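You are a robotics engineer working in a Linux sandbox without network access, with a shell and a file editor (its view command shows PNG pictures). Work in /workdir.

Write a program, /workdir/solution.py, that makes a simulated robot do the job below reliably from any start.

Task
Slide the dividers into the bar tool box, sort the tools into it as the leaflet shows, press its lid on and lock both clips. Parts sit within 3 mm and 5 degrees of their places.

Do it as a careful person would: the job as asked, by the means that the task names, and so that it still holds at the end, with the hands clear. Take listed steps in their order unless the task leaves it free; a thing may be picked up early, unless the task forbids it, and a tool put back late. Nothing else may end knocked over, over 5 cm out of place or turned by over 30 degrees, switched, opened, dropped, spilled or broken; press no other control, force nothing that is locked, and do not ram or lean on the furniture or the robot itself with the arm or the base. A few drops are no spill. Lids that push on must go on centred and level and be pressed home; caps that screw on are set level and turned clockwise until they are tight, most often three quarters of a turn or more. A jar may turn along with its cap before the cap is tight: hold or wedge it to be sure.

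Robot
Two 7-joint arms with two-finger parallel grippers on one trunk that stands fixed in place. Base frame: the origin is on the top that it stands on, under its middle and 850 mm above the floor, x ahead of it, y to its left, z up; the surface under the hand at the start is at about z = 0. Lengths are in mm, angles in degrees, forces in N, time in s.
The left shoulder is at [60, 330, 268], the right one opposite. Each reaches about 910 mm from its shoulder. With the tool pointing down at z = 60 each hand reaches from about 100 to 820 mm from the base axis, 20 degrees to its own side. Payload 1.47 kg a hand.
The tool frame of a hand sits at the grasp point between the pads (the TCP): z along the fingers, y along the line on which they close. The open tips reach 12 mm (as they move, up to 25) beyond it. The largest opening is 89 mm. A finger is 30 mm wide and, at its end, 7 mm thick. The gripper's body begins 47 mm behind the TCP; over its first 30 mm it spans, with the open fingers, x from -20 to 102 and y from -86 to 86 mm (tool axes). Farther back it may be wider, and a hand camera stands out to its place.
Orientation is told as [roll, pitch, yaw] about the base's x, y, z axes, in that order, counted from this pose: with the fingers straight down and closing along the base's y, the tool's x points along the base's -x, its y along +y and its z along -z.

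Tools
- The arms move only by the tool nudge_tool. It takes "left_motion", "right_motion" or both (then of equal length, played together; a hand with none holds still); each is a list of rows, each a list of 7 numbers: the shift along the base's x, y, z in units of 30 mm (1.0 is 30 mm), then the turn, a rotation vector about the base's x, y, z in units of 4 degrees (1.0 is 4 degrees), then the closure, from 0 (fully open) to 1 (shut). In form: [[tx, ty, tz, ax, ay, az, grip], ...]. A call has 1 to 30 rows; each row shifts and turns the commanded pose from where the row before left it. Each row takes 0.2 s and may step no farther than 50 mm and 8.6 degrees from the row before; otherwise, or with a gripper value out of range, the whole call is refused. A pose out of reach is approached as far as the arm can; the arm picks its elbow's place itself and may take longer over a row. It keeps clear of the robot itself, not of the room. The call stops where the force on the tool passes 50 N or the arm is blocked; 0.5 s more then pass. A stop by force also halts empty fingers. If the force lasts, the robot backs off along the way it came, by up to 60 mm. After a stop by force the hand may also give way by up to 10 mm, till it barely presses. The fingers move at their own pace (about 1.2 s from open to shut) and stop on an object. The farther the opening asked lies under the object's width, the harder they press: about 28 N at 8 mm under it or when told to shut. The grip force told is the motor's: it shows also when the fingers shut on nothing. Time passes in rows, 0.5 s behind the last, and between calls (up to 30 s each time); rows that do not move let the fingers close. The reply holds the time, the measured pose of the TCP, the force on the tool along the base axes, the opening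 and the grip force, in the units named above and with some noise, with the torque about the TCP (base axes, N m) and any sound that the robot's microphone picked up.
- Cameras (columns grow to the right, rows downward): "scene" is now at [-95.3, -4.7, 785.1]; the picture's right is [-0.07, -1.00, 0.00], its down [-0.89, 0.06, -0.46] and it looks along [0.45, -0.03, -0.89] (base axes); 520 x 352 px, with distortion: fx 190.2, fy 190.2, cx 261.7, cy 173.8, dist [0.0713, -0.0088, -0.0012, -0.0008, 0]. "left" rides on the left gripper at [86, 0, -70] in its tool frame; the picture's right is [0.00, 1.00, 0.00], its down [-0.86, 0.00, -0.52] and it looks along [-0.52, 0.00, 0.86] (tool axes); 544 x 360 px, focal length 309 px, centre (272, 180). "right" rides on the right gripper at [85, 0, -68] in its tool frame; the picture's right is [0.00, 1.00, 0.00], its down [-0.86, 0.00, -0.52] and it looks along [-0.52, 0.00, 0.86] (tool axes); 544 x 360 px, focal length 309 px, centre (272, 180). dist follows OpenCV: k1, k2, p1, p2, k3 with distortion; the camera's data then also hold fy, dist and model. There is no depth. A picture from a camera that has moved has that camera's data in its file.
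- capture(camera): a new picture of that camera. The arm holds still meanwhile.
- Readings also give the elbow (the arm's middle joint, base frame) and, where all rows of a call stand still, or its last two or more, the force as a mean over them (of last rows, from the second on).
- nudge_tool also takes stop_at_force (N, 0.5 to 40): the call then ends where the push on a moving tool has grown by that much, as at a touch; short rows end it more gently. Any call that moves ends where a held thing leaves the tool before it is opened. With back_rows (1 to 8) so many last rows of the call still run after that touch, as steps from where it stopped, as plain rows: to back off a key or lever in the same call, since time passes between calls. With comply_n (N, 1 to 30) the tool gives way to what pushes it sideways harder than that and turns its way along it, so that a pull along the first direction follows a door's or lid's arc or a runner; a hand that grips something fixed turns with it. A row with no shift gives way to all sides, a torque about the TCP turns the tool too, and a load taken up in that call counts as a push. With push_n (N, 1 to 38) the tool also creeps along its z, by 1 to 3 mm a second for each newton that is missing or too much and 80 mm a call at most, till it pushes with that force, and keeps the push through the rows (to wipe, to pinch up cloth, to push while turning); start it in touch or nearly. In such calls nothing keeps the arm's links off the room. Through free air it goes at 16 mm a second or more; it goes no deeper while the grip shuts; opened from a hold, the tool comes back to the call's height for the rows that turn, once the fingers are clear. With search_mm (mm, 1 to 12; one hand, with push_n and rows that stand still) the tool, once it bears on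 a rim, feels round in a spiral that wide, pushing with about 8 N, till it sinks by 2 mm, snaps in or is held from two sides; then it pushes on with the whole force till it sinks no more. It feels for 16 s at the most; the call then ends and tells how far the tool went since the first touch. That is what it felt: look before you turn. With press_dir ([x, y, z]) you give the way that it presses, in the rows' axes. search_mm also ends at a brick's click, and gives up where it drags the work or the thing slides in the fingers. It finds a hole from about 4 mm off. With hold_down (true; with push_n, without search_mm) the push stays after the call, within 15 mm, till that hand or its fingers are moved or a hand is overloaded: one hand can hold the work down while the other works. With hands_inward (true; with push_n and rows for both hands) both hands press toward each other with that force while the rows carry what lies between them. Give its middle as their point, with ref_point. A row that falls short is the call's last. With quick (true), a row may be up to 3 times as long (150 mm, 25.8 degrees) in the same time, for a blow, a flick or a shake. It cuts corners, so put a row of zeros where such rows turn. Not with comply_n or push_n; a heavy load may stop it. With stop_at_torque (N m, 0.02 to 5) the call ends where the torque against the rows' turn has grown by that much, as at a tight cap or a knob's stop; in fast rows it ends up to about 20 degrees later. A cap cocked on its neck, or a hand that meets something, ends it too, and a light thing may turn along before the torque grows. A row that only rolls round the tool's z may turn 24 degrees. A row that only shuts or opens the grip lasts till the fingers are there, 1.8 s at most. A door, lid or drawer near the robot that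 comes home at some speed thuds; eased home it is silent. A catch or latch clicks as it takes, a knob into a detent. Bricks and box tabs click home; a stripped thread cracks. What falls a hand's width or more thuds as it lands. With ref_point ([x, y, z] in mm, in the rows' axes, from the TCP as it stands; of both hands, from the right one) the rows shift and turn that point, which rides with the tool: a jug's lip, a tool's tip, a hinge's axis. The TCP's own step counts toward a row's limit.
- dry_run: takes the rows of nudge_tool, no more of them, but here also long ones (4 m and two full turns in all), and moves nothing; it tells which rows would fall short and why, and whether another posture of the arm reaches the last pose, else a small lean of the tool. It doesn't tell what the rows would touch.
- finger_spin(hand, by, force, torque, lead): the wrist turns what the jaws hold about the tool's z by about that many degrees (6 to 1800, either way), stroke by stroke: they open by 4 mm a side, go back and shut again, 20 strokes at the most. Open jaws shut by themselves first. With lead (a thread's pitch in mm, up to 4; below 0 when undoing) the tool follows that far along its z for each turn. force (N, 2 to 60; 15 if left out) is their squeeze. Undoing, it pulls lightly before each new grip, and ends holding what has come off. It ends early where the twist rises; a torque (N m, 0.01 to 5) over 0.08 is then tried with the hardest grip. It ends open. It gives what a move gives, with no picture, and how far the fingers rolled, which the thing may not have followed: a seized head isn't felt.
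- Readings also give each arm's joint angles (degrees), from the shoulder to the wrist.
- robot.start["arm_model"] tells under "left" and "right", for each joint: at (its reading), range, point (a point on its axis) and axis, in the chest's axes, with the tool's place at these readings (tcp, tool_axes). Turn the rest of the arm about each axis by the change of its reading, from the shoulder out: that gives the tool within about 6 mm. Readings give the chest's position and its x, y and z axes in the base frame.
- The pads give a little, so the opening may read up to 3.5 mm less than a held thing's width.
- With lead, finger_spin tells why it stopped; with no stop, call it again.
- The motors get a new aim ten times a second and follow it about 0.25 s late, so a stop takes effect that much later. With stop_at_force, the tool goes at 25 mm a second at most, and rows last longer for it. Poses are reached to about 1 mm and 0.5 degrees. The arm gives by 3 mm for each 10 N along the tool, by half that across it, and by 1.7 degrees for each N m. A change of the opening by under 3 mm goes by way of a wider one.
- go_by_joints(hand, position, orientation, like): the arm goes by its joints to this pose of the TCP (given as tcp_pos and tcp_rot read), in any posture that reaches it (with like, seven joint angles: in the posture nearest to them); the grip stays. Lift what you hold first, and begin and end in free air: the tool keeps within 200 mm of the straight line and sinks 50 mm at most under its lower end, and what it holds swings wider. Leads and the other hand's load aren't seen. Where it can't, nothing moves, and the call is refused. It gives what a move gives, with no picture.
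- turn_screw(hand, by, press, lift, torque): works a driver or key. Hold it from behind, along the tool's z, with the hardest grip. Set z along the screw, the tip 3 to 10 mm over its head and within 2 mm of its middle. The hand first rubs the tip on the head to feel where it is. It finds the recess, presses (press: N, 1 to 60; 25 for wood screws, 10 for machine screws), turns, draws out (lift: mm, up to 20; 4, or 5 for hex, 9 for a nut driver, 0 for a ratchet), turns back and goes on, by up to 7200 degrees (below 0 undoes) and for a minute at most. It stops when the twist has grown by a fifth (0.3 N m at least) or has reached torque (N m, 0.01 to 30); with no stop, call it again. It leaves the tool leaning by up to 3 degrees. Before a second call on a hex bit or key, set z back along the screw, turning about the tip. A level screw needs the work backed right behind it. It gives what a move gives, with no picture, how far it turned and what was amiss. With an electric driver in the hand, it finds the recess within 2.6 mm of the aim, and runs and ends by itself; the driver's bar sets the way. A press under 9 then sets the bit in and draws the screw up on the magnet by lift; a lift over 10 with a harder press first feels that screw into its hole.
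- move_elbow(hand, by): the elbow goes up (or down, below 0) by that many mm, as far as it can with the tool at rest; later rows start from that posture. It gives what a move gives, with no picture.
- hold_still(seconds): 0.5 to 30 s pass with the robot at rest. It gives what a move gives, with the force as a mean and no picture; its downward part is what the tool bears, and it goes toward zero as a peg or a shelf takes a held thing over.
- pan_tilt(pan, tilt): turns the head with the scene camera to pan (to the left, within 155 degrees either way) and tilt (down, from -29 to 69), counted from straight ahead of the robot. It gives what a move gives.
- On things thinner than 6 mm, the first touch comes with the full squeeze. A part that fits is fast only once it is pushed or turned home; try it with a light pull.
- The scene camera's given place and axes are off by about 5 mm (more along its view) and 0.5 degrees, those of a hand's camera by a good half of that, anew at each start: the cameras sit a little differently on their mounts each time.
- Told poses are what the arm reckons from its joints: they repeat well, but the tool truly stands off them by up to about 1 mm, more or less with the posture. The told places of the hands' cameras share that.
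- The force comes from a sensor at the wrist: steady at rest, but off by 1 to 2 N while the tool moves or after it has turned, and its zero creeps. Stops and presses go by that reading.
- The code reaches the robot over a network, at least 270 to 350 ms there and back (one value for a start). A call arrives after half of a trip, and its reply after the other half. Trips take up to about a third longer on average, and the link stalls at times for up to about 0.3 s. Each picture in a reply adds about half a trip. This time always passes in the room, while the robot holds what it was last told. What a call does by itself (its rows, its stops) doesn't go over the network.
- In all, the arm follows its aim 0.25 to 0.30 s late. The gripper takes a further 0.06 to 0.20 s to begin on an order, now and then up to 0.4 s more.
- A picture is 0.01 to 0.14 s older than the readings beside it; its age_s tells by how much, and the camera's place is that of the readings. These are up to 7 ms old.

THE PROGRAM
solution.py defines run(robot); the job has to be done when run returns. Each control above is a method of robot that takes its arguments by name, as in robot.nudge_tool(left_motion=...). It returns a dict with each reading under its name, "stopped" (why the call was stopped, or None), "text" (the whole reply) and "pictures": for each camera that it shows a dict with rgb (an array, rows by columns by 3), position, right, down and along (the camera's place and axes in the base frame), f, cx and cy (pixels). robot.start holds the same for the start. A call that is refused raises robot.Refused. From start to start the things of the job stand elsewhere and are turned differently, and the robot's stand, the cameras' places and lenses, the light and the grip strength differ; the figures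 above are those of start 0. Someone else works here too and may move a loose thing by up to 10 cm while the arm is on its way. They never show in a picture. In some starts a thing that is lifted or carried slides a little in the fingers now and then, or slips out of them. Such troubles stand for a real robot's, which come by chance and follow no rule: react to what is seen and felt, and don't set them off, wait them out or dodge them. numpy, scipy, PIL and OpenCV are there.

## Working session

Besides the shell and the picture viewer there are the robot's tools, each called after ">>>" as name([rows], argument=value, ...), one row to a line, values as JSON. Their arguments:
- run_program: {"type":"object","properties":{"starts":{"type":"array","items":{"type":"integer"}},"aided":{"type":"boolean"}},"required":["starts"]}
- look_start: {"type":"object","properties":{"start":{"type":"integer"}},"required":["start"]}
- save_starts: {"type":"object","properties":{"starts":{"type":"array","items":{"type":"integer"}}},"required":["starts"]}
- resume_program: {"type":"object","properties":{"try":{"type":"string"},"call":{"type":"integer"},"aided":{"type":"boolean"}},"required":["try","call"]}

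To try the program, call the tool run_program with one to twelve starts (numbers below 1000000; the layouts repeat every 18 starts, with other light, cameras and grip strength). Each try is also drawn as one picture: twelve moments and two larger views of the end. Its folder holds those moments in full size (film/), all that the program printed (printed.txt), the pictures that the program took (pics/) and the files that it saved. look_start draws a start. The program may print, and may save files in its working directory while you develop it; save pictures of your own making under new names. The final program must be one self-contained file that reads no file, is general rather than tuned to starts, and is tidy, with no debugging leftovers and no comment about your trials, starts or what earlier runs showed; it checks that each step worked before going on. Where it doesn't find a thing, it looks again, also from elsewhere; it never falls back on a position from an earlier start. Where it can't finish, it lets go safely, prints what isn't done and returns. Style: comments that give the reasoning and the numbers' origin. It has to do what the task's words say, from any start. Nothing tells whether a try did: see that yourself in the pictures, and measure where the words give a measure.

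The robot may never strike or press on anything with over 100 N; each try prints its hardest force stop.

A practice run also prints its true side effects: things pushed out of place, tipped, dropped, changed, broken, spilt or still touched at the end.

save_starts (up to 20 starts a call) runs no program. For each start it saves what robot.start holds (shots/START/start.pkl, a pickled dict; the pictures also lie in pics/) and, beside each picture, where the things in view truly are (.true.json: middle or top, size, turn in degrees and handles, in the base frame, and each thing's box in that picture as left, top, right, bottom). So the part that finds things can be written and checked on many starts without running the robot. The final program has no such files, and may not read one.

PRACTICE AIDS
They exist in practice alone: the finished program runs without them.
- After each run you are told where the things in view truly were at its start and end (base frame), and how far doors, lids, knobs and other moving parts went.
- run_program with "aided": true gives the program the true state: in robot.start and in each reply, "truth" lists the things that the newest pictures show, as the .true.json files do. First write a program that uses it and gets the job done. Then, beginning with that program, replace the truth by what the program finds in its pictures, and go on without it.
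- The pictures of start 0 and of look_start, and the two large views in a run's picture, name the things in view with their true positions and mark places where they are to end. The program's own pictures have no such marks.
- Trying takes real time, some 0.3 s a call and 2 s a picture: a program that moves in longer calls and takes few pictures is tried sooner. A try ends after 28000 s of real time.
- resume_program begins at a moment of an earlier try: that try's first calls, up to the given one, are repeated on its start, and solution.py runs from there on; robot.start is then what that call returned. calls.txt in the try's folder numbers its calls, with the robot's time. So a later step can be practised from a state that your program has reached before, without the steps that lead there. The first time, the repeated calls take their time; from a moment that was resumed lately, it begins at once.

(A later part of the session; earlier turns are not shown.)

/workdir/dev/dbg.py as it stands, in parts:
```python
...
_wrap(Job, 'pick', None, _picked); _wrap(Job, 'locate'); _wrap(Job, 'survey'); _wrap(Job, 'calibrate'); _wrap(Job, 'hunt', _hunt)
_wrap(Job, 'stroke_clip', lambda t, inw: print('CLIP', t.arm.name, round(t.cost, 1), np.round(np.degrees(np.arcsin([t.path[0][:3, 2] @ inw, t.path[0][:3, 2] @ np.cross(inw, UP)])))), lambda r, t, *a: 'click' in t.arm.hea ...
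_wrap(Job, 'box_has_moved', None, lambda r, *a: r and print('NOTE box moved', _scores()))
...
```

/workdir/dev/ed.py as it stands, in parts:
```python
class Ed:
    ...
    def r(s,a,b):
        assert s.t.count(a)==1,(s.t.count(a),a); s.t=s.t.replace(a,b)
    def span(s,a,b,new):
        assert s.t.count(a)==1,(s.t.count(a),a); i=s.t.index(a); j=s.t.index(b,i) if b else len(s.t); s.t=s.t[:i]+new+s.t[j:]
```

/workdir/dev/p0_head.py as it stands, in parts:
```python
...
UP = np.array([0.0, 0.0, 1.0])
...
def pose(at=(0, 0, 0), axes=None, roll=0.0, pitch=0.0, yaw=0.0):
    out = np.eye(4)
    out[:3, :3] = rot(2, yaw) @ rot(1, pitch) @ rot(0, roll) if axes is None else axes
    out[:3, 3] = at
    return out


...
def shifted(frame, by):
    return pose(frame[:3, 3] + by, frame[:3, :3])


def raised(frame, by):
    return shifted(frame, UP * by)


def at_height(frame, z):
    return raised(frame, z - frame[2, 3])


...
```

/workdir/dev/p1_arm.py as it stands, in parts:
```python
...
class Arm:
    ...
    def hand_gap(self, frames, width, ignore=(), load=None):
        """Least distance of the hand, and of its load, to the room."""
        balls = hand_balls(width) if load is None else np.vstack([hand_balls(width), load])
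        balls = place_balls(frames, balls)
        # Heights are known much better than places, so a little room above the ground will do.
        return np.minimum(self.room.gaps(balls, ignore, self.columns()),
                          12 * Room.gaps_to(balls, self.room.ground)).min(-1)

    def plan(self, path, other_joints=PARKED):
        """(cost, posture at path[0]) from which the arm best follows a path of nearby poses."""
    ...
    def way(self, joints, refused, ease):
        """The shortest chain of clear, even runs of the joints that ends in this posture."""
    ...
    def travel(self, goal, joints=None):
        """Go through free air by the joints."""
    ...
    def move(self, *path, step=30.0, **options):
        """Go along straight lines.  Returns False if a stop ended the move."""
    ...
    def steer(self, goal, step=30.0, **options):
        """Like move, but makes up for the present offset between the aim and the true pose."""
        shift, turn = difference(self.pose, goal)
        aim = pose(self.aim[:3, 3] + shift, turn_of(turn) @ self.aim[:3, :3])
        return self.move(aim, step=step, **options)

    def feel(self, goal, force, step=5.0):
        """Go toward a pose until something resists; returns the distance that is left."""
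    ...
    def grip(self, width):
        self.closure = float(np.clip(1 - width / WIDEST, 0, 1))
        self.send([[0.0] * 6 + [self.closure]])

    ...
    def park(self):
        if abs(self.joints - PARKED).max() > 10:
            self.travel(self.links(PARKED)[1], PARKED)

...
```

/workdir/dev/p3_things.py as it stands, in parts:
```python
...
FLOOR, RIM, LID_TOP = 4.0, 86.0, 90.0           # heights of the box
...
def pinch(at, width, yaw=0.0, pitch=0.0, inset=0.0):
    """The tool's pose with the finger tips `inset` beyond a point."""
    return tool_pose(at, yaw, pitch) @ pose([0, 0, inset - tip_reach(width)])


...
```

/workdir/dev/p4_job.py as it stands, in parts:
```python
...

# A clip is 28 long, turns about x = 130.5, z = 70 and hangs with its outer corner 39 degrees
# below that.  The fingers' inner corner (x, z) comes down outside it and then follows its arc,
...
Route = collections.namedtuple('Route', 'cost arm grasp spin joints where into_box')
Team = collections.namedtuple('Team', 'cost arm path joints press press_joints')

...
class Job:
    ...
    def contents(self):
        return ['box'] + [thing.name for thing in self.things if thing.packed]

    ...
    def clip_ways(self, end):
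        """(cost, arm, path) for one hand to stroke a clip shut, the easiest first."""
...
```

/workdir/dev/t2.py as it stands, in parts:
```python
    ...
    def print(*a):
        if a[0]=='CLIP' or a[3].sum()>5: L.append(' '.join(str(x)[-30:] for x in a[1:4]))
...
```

```bash
cd /workdir/dev; sed -n 331,640p p4_job.py; cat h1.py
```

```text
                best = Route(cost + pick + put, arm, grasp, spins[spin], joints, frames[index],
                             'box' in ignore)
        return best

    def free_spots(self, thing):
        """A few level spots on the table with much room round them."""
        points = np.mgrid[180:481:20, -560:561:20, 5:6].reshape(3, -1).T
        radius = length(thing.half[:2])
        gaps = self.room.gaps(np.c_[points, np.full(len(points), radius)], [thing.name],
                              self.arms[0].columns())
        spots = []
        for index in np.argsort(-np.minimum(gaps, 90) + abs(points[:, 1]) / 15):
            levels = {self.ground(point) for point in points[index] + ring(radius + 12, 0)[::3]}
            if (gaps[index] > 20 and len(levels) == 1
                    and all(length(points[index] - spot) > 150 for spot in spots)):
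                spots.append(points[index])
            if len(spots) == 3:
                break
        return spots

    def choose(self, thing, failed):
        """A route into the box or, failing that, to a spot where the thing can be gripped anew."""
        route = self.best_route(thing, thing.grasps(), thing.releases, self.contents(), failed)
        for rest in thing.rests():
            if route.cost < 15 or isinstance(thing, Divider):
                break
            frames = [inverse(self.box.pose) @ self.grounded(thing, pose(spot, yaw=yaw) @ rest)
                      for spot in self.free_spots(thing) for yaw in range(0, 360, 45)]
            detour = self.best_route(thing, thing.rough_grasps(), lambda _: frames, [], failed)
            route = min(route, detour, key=lambda option: option.cost)
        if route.arm is None:
            raise NoWay(f'no hand can get at the {thing.name}')
        return route

    # Packing

    def pick(self, thing, route):
        """Grip and lift a thing; returns its pose in the tool's frame."""
        arm, grasp = route.arm, route.grasp
        in_hand, tool = inverse(grasp.frame), thing.pose @ route.spin @ grasp.frame
        arm.grip(grasp.opening)
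        arm.travel(self.hover(tool, thing, in_hand), route.joints)
        arm.steer(raised(tool, 42))
        if not (self.near_place(thing) or self.still_there(thing, arm)) or arm.feel(tool, 4) > 3:
            raise Trouble('it was not where it had been seen')
        arm.grip(thing.squeeze_to)
        if abs(arm.width - grasp.width) > 2.5:
            missed = Trouble(f'the fingers closed to {arm.width} mm instead of {grasp.width}')
            arm.grip(grasp.opening)
            raise missed
        # The pads centre and align the thing; along them it stays where it was.
        in_hand[::2, 3][:2] = (inverse(arm.pose) @ thing.pose)[::2, 3][:2]
        arm.load = place_balls(in_hand, thing.balls())
        self.forget(thing)
        arm.move(raised(arm.aim, 14), step=7)
        arm.move(self.hover(arm.aim, thing, in_hand))
        return in_hand

    def carry(self, thing, hold, where):
        tool = hold.tool(where)
        above = self.hover(tool, thing, hold.in_hand)
        hold.arm.travel(above, hold.arm.plan([above, tool])[1])

    def deliver(self, thing, route, in_hand):
        """Carry a thing to the box and bring it down; where it catches, try a little beside."""
        arm = route.arm
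        for aside in thing.asides():
            where = shifted(route.where, aside)
            for _ in range(3):
                hold = Hold(arm, in_hand, self.box.pose)
                self.carry(thing, hold, where)
                if not self.box_has_moved(arm):
                    break
                self.see_box(arm)
            self.box_seen_by = None     # the least touch shifts it
            if thing.put(hold, where):
                return
            arm.move(self.hover(arm.aim, thing, in_hand), step=15)
        raise Trouble('it does not go down into its place')

    def transfer(self, thing, failed):
        """Move a thing into the box."""
        seen_by = self.box_seen_by if self.near_place(thing) else None
        try:
            route = self.choose(thing, failed)
        except NoWay:       # a closer look may show the room that seems to be lacking
            seen_by = self.arms[int(thing.pose[1, 3] < 0)]
            self.see_box(seen_by)
            self.locate(thing, seen_by)
            route = self.choose(thing, failed)
        for _ in range(3):
            if route.arm is seen_by:
                break
            if self.near_place(thing):
                self.inspect(thing, route.arm)
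            else:
                if route.arm is not self.box_seen_by:
                    self.see_box(route.arm)
                self.locate(thing, route.arm)
            seen_by, route = route.arm, self.choose(thing, failed)
        self.working = arm = route.arm
        origin = thing.pose @ route.spin
        try:
            arm.other.park()
            in_hand = self.pick(thing, route)
            try:
                if not route.into_box:
                    return self.put_down(thing, route, in_hand, self.box.pose @ route.where)
                self.deliver(thing, route, in_hand)
            except Trouble:
                if arm.load is not None:
                    self.put_down(thing, route, in_hand, origin)
                raise
            arm.let_go(arm.width + thing.slack)
            self.note(thing, self.box.pose @ thing.place)
        except NoWay:
            failed.append(route)
            raise
        finally:
            self.withdraw(arm)

    def put_down(self, thing, route, in_hand, where):
        arm, hold = route.arm, Hold(route.arm, in_hand, np.eye(4))
        self.withdraw(arm)
        self.carry(thing, hold, where)
        hold.set_down(where)
        arm.let_go(route.grasp.opening)
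        self.note(thing, where)

    @staticmethod
    def withdraw(arm):
        if arm.aim[2, 3] < 165:
            arm.move(raised(arm.aim, 10), at_height(arm.aim, 175))

    def reach_in(self, tools, width, height):
        """Bring the hand that last saw the box above the best of some poses in the box."""
        arm, tools = self.working, [self.box.pose @ tool for tool in tools]
        paths = [(at_height(tool, 160), tool) for tool in tools]
        inside = ['box'] + [thing.name for thing in self.things]
        cost, index, joints = self.easiest(arm, paths, width, inside)
        if not np.isfinite(cost):
            self.working = arm.other
            raise NoWay(f'the {arm.name} hand does not reach into the box')
        arm.grip(width)
        arm.travel(paths[index][0], joints)
        arm.steer(raised(tools[index], height))
        return arm, tools[index]

    def pack(self, thing):
        thing.packed, failed, reason = False, [], 'it does not stay in its place'
        for attempt in range(12):
            try:
                if thing.pose is None:
                    self.hunt(thing)
                if self.near_place(thing):
                    self.inspect(thing, self.working)
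                    shift, angle = thing.misplacement(self.box.pose)
                    off = max(length(shift) / thing.near_enough, angle / STRAIGHT_ENOUGH)
                    if off < (1 if attempt < 3 else 1.3) or isinstance(thing, Straws):
                        thing.packed = True
                        return
                    nudged = thing.nudge(self, shift)
                    self.withdraw(self.working)
                    if nudged:
                        continue
                self.transfer(thing, failed)
            except Trouble as trouble:
                reason = trouble
                print(f'{thing.name}: {trouble}')
        raise Trouble(f'{thing.name}: {reason}')

    # The clips

    def clip_ways(self, end):
        """(cost, arm, path) for one hand to stroke a clip shut, the easiest first."""
        ways = []
        for arm, pitch, roll, flip in itertools.product(
                self.arms, (0, 15, 30), (0, 25, -25), (0, 180)):
            corner = pose(roll=roll) @ pinch([0, 0, 0], 0, 0, pitch) @ pose([-15, 0, 0], yaw=flip)
            track = CLIP_DESCENT + [(x - pitch / 2, z + pitch / 8) for x, z in CLIP_STROKE]
            path = np.array([end @ pose([x, 0, z]) @ corner for x, z in track])
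            gap = arm.hand_gap(path, 0, self.contents()).min()
            cost = arm.plan(path[[0, 1, -1]])[0] if gap > 4 else np.inf
            cost += abs(roll) / 10 + abs(pitch - 15) / 20 + max(30 - gap, 0) / 10
            if np.isfinite(cost):
                ways.append((cost, arm, path))
        return sorted(ways, key=lambda way: way[0])

    def clip_teams(self, end):
        """Ways to stroke a clip, each with a pose in which the other hand steadies the box."""
        teams = []
        for own_cost, arm, path in self.clip_ways(end):
            if sum(team.cost < own_cost + 3 for team in teams) >= 3:
                break
            stroking, options = arm.plan(path[-1:])[1], []
            for (x, y), yaw, pitch in itertools.product(((-85, 0), (-60, 50), (-60, -50)),
                                                        range(0, 360, 90), (0, 25, -25)):
                press = end @ pinch([x, y, LID_TOP + abs(pitch) / 4], 0, yaw, pitch)
                if arm.other.hand_gap(press, 0, self.contents()) > 10:
                    cost, joints = arm.other.plan([raised(press, 60), press], stroking)
                    if np.isfinite(cost):
                        options.append((cost + abs(pitch) / 25 + abs(y) / 100, press, joints))
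            for cost, press, joints in sorted(options, key=lambda option: option[0])[:3]:
                beside, first = arm.plan(path[[0, 1, -1]], joints)
                if np.isfinite(beside):
                    teams.append(Team(own_cost + cost + beside, arm, path, first, press, joints))
                    break
        return sorted(teams, key=lambda team: team.cost)

    @staticmethod
    def stroke_clip(team, inward):
        """The edge of the shut fingers bears on the clip's free end and takes it along.

        The box slides at 1 N and a clip takes 5, so the other hand bears down on the lid.
        """
        arm, helper = team.arm, team.arm.other
        above, beside, *stroke = team.path
        arm.park()
        arm.grip(0)
        helper.grip(0)
        helper.travel(raised(team.press, 60), team.press_joints)
        helper.steer(raised(team.press, 10), step=15)
        helper.press(16, -UP, hold_down=True)
        try:
            arm.travel(above, team.joints)
            if arm.feel(beside, 4) < 3:
                arm.move(shifted(stroke[0], -5 * inward), step=3)
                arm.press(5, inward)
                arm.press(5, inward, *stroke)
                arm.press(11, inward, wait=1)
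            arm.move(shifted(arm.aim, -8 * inward), above, step=10)
            arm.park()
        finally:
            helper.move(raised(helper.aim, 10), step=2)
            helper.move(raised(helper.aim, 60))

    def clip_is_shut(self, name, arm):
        views = [self.see_box(arm)]
        end = self.box.pose @ pose(yaw=self.open_clips[name])
        print('NOTE', name, agreement(SHUT_CLIP, end, views), agreement(Box.clips[:1], end, views))
        return False

    def lock(self, name):
        for attempt in range(4):
            end = self.box.pose @ pose(yaw=self.open_clips[name])
            teams = self.clip_teams(end)
            if not teams:
                break
            team = teams[attempt % len(teams)]
            arm, arm.heard = team.arm, ''
            try:
                self.stroke_clip(team, -end[:3, 0])
            except Trouble as trouble:
                print(f'{name}: {trouble}')
            if self.clip_is_shut(name, arm.other) or 'click' in arm.heard:
                del self.open_clips[name]
                return

    def do(self):
        self.take_stock()
        *contents, lid = self.things
        for thing in contents:
            self.pack(thing)
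        # What has play in its compartment may have been shifted by the work beside it.
        for thing in contents:
            if thing.name in ('charger', 'sticker roll', 'cup 3', 'whisk'):
                self.pack(thing)
        self.pack(lid)
        # From now on the lid is all that can be seen of the box.
        self.box.pieces = [piece._replace(corners=apply(lid.place, piece.corners))
                           for piece in lid.pieces]
        self.see_box(self.working)
        for name in list(self.open_clips):
            self.lock(name)

    def leave(self):
        """Set down whatever is still held, and take the hands away."""
        for arm in self.arms:
            try:
                if arm.load is not None:
                    arm.feel(at_height(arm.pose, 25), 3)
                    arm.let_go(arm.width + 10)
                self.withdraw(arm)
                arm.park()
            except (Trouble, self.robot.Refused) as trouble:
                print(f'The {arm.name} arm stays where it is: {trouble}')


def run(robot):
    job = Job(robot)
    try:
        job.do()
    except (Trouble, robot.Refused) as trouble:
        print(f'Stopped: {trouble}')
    job.leave()
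    undone = [thing.name for thing in job.things if not thing.packed] + list(job.open_clips)
    print(f'Not done: {", ".join(undone)}.' if undone else 'The box is packed, shut and locked.')

RESUME = '/workdir/runs/025_start0/state630.pkl'
def HOOK():
    def do(job):
        job.take_stock(); L, R = job.arms; rb = job.robot
        def state(tag):
            T = rb.capture(camera='scene')['truth'] + rb.capture(camera=arm.name)['truth']
            print('STATE', tag, {t['name'][:5]: t.get('now', (t['centre'][:2], t.get('yaw'))) for t in T if 'clip' in t['name'] or 'bar' in t['name']}, (inverse(E) @ arm.pose @ pose([0, 0, 24.7]))[:3, 3])
            return [t for t in T if t['name'] == 'bar tool box'][0]
        for arm, yaw, u0, z0 in ((R, 0, 156, 47), (L, 180, 153, 26)):
            H = arm.other; L.park(); R.park(); E = np.eye(4)
            t = state('start'); job.note(job.box, pose([*t['centre'][:2], 0], yaw=t['yaw']))
            E = job.box.pose @ pose(yaw=yaw); press = E @ pinch([-85, 0, 90], 0, 180)
            H.grip(0); H.travel(raised(press, 60)); H.steer(raised(press, 10)); H.press(16, -UP, hold_down=True)
            t = state('held'); E = pose([*t['centre'][:2], 0], yaw=t['yaw'] + yaw); U, V = E[:3, 0], E[:3, 1]
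            f = lambda u, v, z: E @ pinch([u, v, z], 0, 180)
            arm.grip(0); arm.travel(f(178, -64, 135)); arm.feel(f(178, -64, z0), 4); arm.feel(f(u0, -62, z0), 4)
            arm.press(4, V, wait=4); state('side a')
            arm.move(f(u0, -64, z0), f(178, -64, z0), f(178, 64, z0), step=10); arm.feel(f(u0, 62, z0), 4)
            arm.press(4, -V, wait=4); state('side b')
            P = [f(26 * np.cos(a), 0, 26 * np.sin(a)) for a in np.radians([-50, -30, -10, 10, 30])]
            arm.press(4, -V, *P); state('arc')
            arm.move(shifted(arm.aim, V * 8), f(180, 64, z0 + 30), f(180, 0, 58), step=10); state('off')
            arm.press(5, -U, wait=3); state('touch')
            arm.press(5, -U, *[f(28 * np.cos(a), 0, 30 * np.sin(a)) for a in np.radians([0, 25, 50, 70])]); state('stroke')
            arm.press(11, -U, wait=1); state('push')
            arm.move(shifted(arm.aim, U * 8), f(170, 0, 135), step=10); arm.park()
            H.move(raised(H.aim, 10), step=2); H.move(raised(H.aim, 60))
    Job.do = do
```

```bash
cd /workdir/runs; ls | tail -12; grep -E "STATE|heard" 031_start0/log.txt | cut -c1-260; cat /workdir/dev/h2.py; cat /workdir/dev/t4.py; cat /workdir/dev/sum.py
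```

```text
024_start7
024_start9
025_start0
025_start10
025_start7
025_start9
026_start0
027_start0
028_start0
029_start0
030_start0
031_start0
STATE start {'bar t': ([342.0, -57.0], -90.0)} [ 230.5 -533.1  384.2]
STATE held {'bar t': ([343.0, -58.0], -90.0), 'left ': 150.0, 'right': 150.0} [ 476.2 -111.6  384.3]
STATE side a {'bar t': ([345.0, -59.0], -90.0), 'right': 150.0, 'left ': 150.0} [156.6 -52.7  46.4]
STATE side b {'bar t': ([344.0, -59.0], -90.0), 'right': 150.0, 'left ': 150.0} [156.   57.2  47.7]
STATE arc {'bar t': ([344.0, -60.0], -91.0), 'right': 138.3, 'left ': 150.0} [161.6  35.3  80.4]
STATE off {'bar t': ([344.0, -60.0], -91.0), 'right': 138.3, 'left ': 150.0} [180.4   0.8  57.6]
STATE touch {'bar t': ([344.0, -60.0], -91.0), 'right': 149.0, 'left ': 150.0} [161.3   0.5  58.5]
STATE stroke {'bar t': ([344.0, -57.0], -91.0), 'right': 149.0, 'left ': 150.0} [141.2  -1.8  82.9]
STATE push {'bar t': ([344.0, -57.0], -91.0), 'right': 149.1, 'left ': 150.0} [141.   -1.6  82.4]
STATE start {'bar t': ([344.0, -57.0], -91.0)} [230.1 532.9 383.6]
STATE held {'bar t': ([346.0, -56.0], -91.0), 'right': 149.1, 'left ': 150.0} [588.1 123.8 383.5]
STATE side a {'bar t': ([345.0, -56.0], -90.0), 'left ': 150.0, 'right': 149.3} [153.1 -54.3  26.2]
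STATE side b {'bar t': ([347.0, -56.0], -91.0), 'left ': 150.0, 'right': 149.4} [152.8  55.   25.6]
STATE arc {'bar t': ([349.0, -57.0], -92.0), 'left ': 86.2, 'right': 149.4} [162.9  50.6  57.7]
STATE off {'bar t': ([348.0, -57.0], -91.0), 'left ': 87.0, 'right': 149.5} [175.7  -1.2  59.2]
STATE touch {'bar t': ([348.0, -57.0], -91.0), 'left ': 90.1, 'right': 149.5} [168.6  -0.8  58. ]
STATE stroke {'bar t': ([348.0, -57.0], -91.0), 'left ': 11.4, 'right': 149.6} [156.8  -1.3  85.4]
   #75 nudge l {'push_n': 11,'press_dir': [-0.0174524064372836,-0.9998476951563913,-0.0]} d=[0.0,0.0,0.0] t=1330.5 [349.7,96.3,112.4] [-0.1,0.1,-91.1] F[-0.4,11.2,3.0] T[0.15,-0.04,-0.01] w=0.0/22.1 heard: click
STATE push {'bar t': ([348.0, -57.0], -91.0), 'left ': -0.0, 'right': 149.6} [152.4  -1.   87.7]

RESUME = '/workdir/runs/025_start0/state630.pkl'
def HOOK():
    cw = Job.clip_ways
    def ways(job, end):
        first = 'right clip' in job.open_clips and abs(end[:3, 0] @ job.box.pose[:3, 0] - 1) < .1
        return [w for w in cw(job, end) if abs(w[2][0][:3, 2] @ end[:3, 0]) < .05 and (abs(w[2][0][:3, 2] @ end[:3, 1]) < .1) == first]
    Job.clip_ways = ways
# offline feasibility with truth
import sys,pickle,time
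for f in ('p0_head','p2_eye','p1_arm','p3_things','p4_job'): exec(compile(open(f+'.py').read(),f+'.py','exec'))
np.set_printoptions(precision=1,suppress=True,linewidth=200)
A=pickle.load(open('truth18.pkl','rb'))
def mkjob(st):
    class Rb: start=pickle.load(open(f'../shots/{st}/start.pkl','rb'))
    job=Job(Rb); T=sorted(A[st],key=lambda t:t['centre'][1]); used=[]
    key={'long':'long','left':'cross','righ':'cross','shor':'short','char':'spare','stic':'stick','cup ':'small','whis':'cased','whit':'straw','blac':'straw','lid':'tool box lid','box':'bar tool'}
    for th in job.things+[job.box]:
        t=[t for t in T if t['name'].startswith(key[th.name[:4]]) and not any(t is u for u in used)][0]; used.append(t)
        F=pose(t['centre'],yaw=t['yaw']); job.note(th,at_height(F,0) if th is job.box else F)
    x,y=job.things[0].pose[:2,3]; lf=[t['centre'] for t in T if 'leaflet' in t['name']]; lx,ly=lf[0][:2] if lf else (x+290,y-400)
    job.note_leaflet(pose([lx-27,ly,133])); P=pose([x+271+8,y+117+8,0])
    job.room.groups['pitchers']=[block(*apply(P,top),radius=r) for top,r in (((-8,-8,309),112),((-109,30,280),40),((140,-138,285),108),((15,-160,260),35))]
    job.room.groups['unseen']=[block(300,y,260,500,200) for y in (900,-900)]
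    return job
if __name__=='__main__':
  for st in map(int,sys.argv[1:]) if sys.argv[1:] else range(18):
    job=mkjob(st); t0=time.time(); L=[]
    for th in job.things:
        try:
            r=job.choose(th,[])
            if r.cost>6 or not r.into_box: L.append(f'{"" if r.into_box else "RELAY "}{th.name} {r.arm.name[0]} {r.cost:.1f}')
        except Trouble as e: L.append('!!!'+th.name+str(th.pose[:2,3]))
        job.note(th,job.box.pose@th.place); th.packed=True
    t1=time.time()
    for e in (0,180):
        E=job.box.pose@pose(yaw=e); W=job.clip_teams(E); L.append('clip '+' '.join(f'{t.arm.name[0]}{t.cost:.1f}'+str(np.degrees(np.arcsin(-t.path[0][:3,2]@E[:3,:2])).round().astype(int)) for t in W[:2]))
    print(st,round(t1-t0,1),round(time.time()-t1,1),job.box.pose[:2,3],round(heading(job.box.pose[:,0])),' | '.join(L))
#!/usr/bin/env python3
# sum.py RUN [starts]: one line per step; clean steps are abbreviated
import sys, glob, re
run = int(sys.argv[1]); sel = sys.argv[2:]
for d in sorted(glob.glob(f'/workdir/runs/{run:03d}_start*'), key=lambda d: int(d.split('start')[1])):
    st = d.split('start')[1]
    if sel and st not in sel: continue
    L = open(d + '/log.txt').read().split('\n'); out = []; cur = ['stock']
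    for l in L:
        l = l.replace(' divider', '').replace('-0. ', '0 ').replace('  ', ' ')
        if l.startswith('STEP'): out.append(cur); cur = [re.sub(r' cpu.*', '', l[5:]).replace(' call ', '#')]
        elif l.startswith('INSPECT'): cur.append('I' + re.sub(r'^INSPECT [a-z ]+(\d )?', ' ', l).replace(', ', ',').replace('true ', 't'))
        elif l.startswith('RAISE'): cur.append('!' + l[6:60])
        elif l.startswith(('HUNT', 'CLIP', 'VERDICT', 'real', 'Runtime', 'NOTE')) or 'Error' in l: cur.append(l[:260])
        elif l.startswith('  left') and float(l.split()[1]) > 5.5: cur.append('L' + l.split()[1])
        elif 'RELAY' in l: cur.append('RELAY')
        elif 'REFUSED' in l: cur.append('REF')
    out.append(cur); print('==', st, end=' ')
    for c in out:
        D = []
        for x in c:
            if D and D[-1][0] == x: D[-1][1] += 1
            else: D.append([x, 1])
        t = '|'.join(x + (f' x{n}' if n > 1 else '') for x, n in D)
        if len(c) == 1 + (c[0] != 'stock') + (c[0][:4] == 'stic') and all(x[0] == 'I' for x in c[1:]): print('{' + c[0].replace(' ', '')[:3] + c[0][c[0].find('#'):] + (re.search(r't\(?(\[.*?\]|None)', c[-1]).group(1) if len(c) > 1 else '') + '}', end='')
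        else: print('\n  ', t[:900])
```

```bash
cd /workdir/dev; cat ed.py; cp p4_job.py bak/p4_job_031.py; python3 - <<'E'
from ed import Ed
with Ed('p4_job.py') as e:
    e.span("# A clip is 28 long", "SHUT_CLIP", '''# A clip is 26 long and 83 wide, and turns about x = 130.5, z = 70.  Open, it hangs down too
# steeply to be pushed shut from outside, so the shut fingers first bear on its side and draw it
# up.  The tracks are those of the fingers' corner that is nearest to it, 22 above their tips.
CLIP_LIFT = [(121.3 + 26 * np.cos(turn), 48.5, 68 + 26 * np.sin(turn))
             for turn in np.radians([-50, -28, -5, 18, 40])]
CLIP_PUSH = [(134 + 28 * np.cos(turn), -13.5, 80 + 28 * np.sin(turn))
             for turn in np.radians([0, 18, 35, 53, 70])]
CLIP_TRACK = [(138, 48.5, 150), *CLIP_LIFT, (162, 52, 82), *CLIP_PUSH]
''')
    e.span("    def clip_ways(self, end):", "    def clip_is_shut", '''    def clip_ways(self, end):
        """(cost, arm, side, path) for one hand to stroke a clip shut, the easiest first."""
        ways = []
        for arm, side, pitch, roll, flip in itertools.product(
                self.arms, (1, -1), (0, 15), (0, 25), (0, 180)):
            corner = (pose(roll=-side * roll) @ pose(pitch=pitch)
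                      @ pinch([15, side * 13.5, -22], 0, flip))
            path = np.array([end @ pose([x, side * y, z]) @ corner for x, y, z in CLIP_TRACK])
            gap = arm.hand_gap(path, 0, self.contents()).min()
            if min(gap, arm.hand_gap(path[:-2], 0, ['box']).min()) > 4:
                cost = arm.plan(path[[0, 1, -1]])[0] + (roll + pitch + max(30 - gap, 0)) / 10
                ways += [(cost, arm, side, path)] * int(np.isfinite(cost))
        return sorted(ways, key=lambda way: way[0])

    def clip_teams(self, end):
        """Ways to stroke a clip, each with a pose in which the other hand steadies the box."""
        teams = []
        for own_cost, arm, side, path in self.clip_ways(end):
            if sum(team.cost < own_cost + 3 for team in teams) >= 3:
                break
            stroking, options = arm.plan(path[-1:])[1], []
            for (x, y), yaw, pitch in itertools.product(((-85, 0), (-60, 50), (-60, -50)),
                                                        range(0, 360, 90), (0, 25, -25)):
                press = end @ pinch([x, y, LID_TOP + abs(pitch) / 4], 0, yaw, pitch)
                if arm.other.hand_gap(press, 0, self.contents()) > 10:
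                    cost, joints = arm.other.plan([raised(press, 60), press], stroking)
                    if np.isfinite(cost):
                        options.append((cost + abs(pitch) / 25 + abs(y) / 100, press, joints))
            for cost, press, joints in sorted(options, key=lambda option: option[0])[:3]:
                beside, first = arm.plan(path[[0, 1, -1]], joints)
                if np.isfinite(beside):
                    teams.append(Team(own_cost + cost + beside, arm, side, path, first,
                                      press, joints))
                    break
        return sorted(teams, key=lambda team: team.cost)

    @staticmethod
    def stroke_clip(team, end):
        """The box slides at 1 N and a clip takes 5, so the other hand bears down on the lid."""
        arm, helper = team.arm, team.arm.other
        above, lift, corner, push = team.path[0], team.path[1:6], team.path[6], team.path[7:]
        inward, sideways = -end[:3, 0], -team.side * end[:3, 1]
        arm.park()
        arm.grip(0)
        helper.grip(0)
        helper.travel(raised(team.press, 60), team.press_joints)
        helper.steer(raised(team.press, 10), step=15)
        helper.press(16, -UP, hold_down=True)
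        try:
            arm.travel(above, team.joints)
            if arm.feel(lift[0], 4) < 3:
                arm.press(4, sideways, wait=4)
                arm.press(4, sideways, *lift)
                arm.move(shifted(arm.aim, -8 * sideways), corner, push[0], stop_at_force=8)
                arm.press(5, inward, wait=3)
                arm.press(5, inward, *push)
                arm.press(11, inward, wait=1.4)
            arm.move(shifted(arm.aim, -8 * inward), step=4)
            arm.move(raised(arm.aim, 150 - arm.aim[2, 3]), step=15)
            arm.park()
        finally:
            helper.move(raised(helper.aim, 10), step=2)
            helper.move(raised(helper.aim, 60))

''')
    e.r("'cost arm path joints press press_joints'", "'cost arm side path joints press press_joints'")
    e.r("self.stroke_clip(team, -end[:3, 0])", "self.stroke_clip(team, end)")
    e.r("raised(arm.aim, 150 - arm.aim[2, 3])", "at_height(arm.aim, 150)")
with Ed('dbg.py') as e:
    e.r("lambda t, inw: print('CLIP', t.arm.name, round(t.cost, 1), np.round(np.degrees(np.arcsin([t.path[0][:3, 2] @ inw, t.path[0][:3, 2] @ np.cross(inw, UP)]))))", "lambda t, E: print('CLIP', t.arm.name, round(t.cost, 1), t.side, np.round(np.degrees(np.arcsin(-t.path[0][:3, 2] @ E[:3, :2]))))")
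with Ed('t4.py') as e:
    e.r("{t.cost:.1f}'+str", "{t.cost:.1f}{\"+-\"[t.side<0]}'+str")
E
python3 t4.py 2>&1 | cut -c1-250
```

```text
class Ed:
    def __init__(s,f): s.f=f; s.t=open(f).read()
    def __enter__(s): return s
    def __exit__(s,e,*a):
        if e is None: open(s.f,'w').write(s.t)
    def r(s,a,b):
        assert s.t.count(a)==1,(s.t.count(a),a); s.t=s.t.replace(a,b)
    def span(s,a,b,new):
        assert s.t.count(a)==1,(s.t.count(a),a); i=s.t.index(a); j=s.t.index(b,i) if b else len(s.t); s.t=s.t[:i]+new+s.t[j:]
0 2.5 2.2 [333. -66.] -90 clip r1.1+[0 0] r1.1+[0 0] | clip l0.3-[0 0] l0.5+[0 0]
1 1.6 0.7 [243. -99.] -4 sticker roll l 7.0 | white straws r 6.3 | clip r0.6-[0 0] l1.9+[0 0] | clip 
2 1.6 1.6 [ 310. -167.] -84 clip r3.0+[15  0] r3.4+[0 0] | clip l0.8+[0 0] l1.1-[0 0]
3 2.4 1.4 [ 309. -175.] -176 white straws r 6.0 | clip r6.4-[  0 -25] r14.7-[ 15 -24] | clip l3.1+[0 0] l3.8-[0 0]
4 1.9 3.3 [317. -15.] 91 black straws r 6.4 | clip l0.4-[0 0] l0.6-[0 0] | clip r0.7+[0 0] r0.8+[0 0]
5 2.3 1.5 [ 358. -161.] -95 charger r 6.7 | black straws r 6.7 | clip r1.4+[0 0] r1.6+[0 0] | clip l0.4+[0 0] l0.4-[0 0]
6 2.1 1.2 [356. -80.] -15 clip r2.4-[0 0] r3.5+[0 0] | clip l1.0-[0 0] r2.4-[0 0]
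7 2.6 1.3 [ 259. -118.] 179 white straws r 8.0 | clip  | clip r1.6-[0 0] l2.4+[0 0]
8 2.5 2.0 [246. -59.] 146 white straws r 7.5 | clip r7.3-[0 0] r7.6-[0 0] | clip r0.8+[0 0] r0.9+[0 0]
9 2.5 1.8 [379. -60.] 18 RELAY sticker roll l 5.4 | clip l1.7+[0 0] l3.2-[0 0] | clip r1.5-[0 0] l1.6-[0 0]
10 4.1 1.3 [ 289. -200.] 170 right cross divider r 6.8 | white straws r 8.7 | black straws r 11.8 | clip r5.8-[  0 -25] r7.7-[ 15 -24] | clip r4.8+[0 0] r7.5+[15  0]
11 3.2 1.8 [217. -91.] -96 RELAY sticker roll l 4.2 | clip r7.0+[ 0 25] r12.2+[15 24] | clip l1.8-[0 0] l2.6-[0 0]
12 2.5 2.1 [ 394. -154.] -80 left cross divider r 6.3 | charger l 10.2 | clip r0.4+[0 0] r0.9+[0 0] | clip l0.2+[0 0] l0.2-[0 0]
13 2.3 2.8 [318. -60.] -89 right cross divider l 7.3 | short divider l 6.7 | black straws l 13.9 | clip r1.6+[0 0] r1.6+[0 0] | clip l0.3-[0 0] l0.6-[0 0]
14 3.2 1.0 [ 203. -126.] -177 right cross divider l 8.3 | short divider l 6.5 | whisk l 9.6 | white straws r 11.2 | clip  | clip l1.3+[0 0] l1.4-[0 0]
15 2.1 3.4 [333. -34.] -86 short divider l 7.7 | clip r0.5+[0 0] r0.6+[0 0] | clip l0.4-[0 0] l0.6-[0 0]
16 2.3 0.9 [232. -72.] 6 left cross divider l 6.4 | clip r0.8-[0 0] l2.0-[0 0] | clip 
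17 2.5 1.8 [ 346. -156.] -93 charger l 7.8 | cup 1 r 6.2 | black straws r 8.4 | clip r1.7+[0 0] r1.9+[0 0] | clip l0.5-[0 0] l0.6+[0 0]
```

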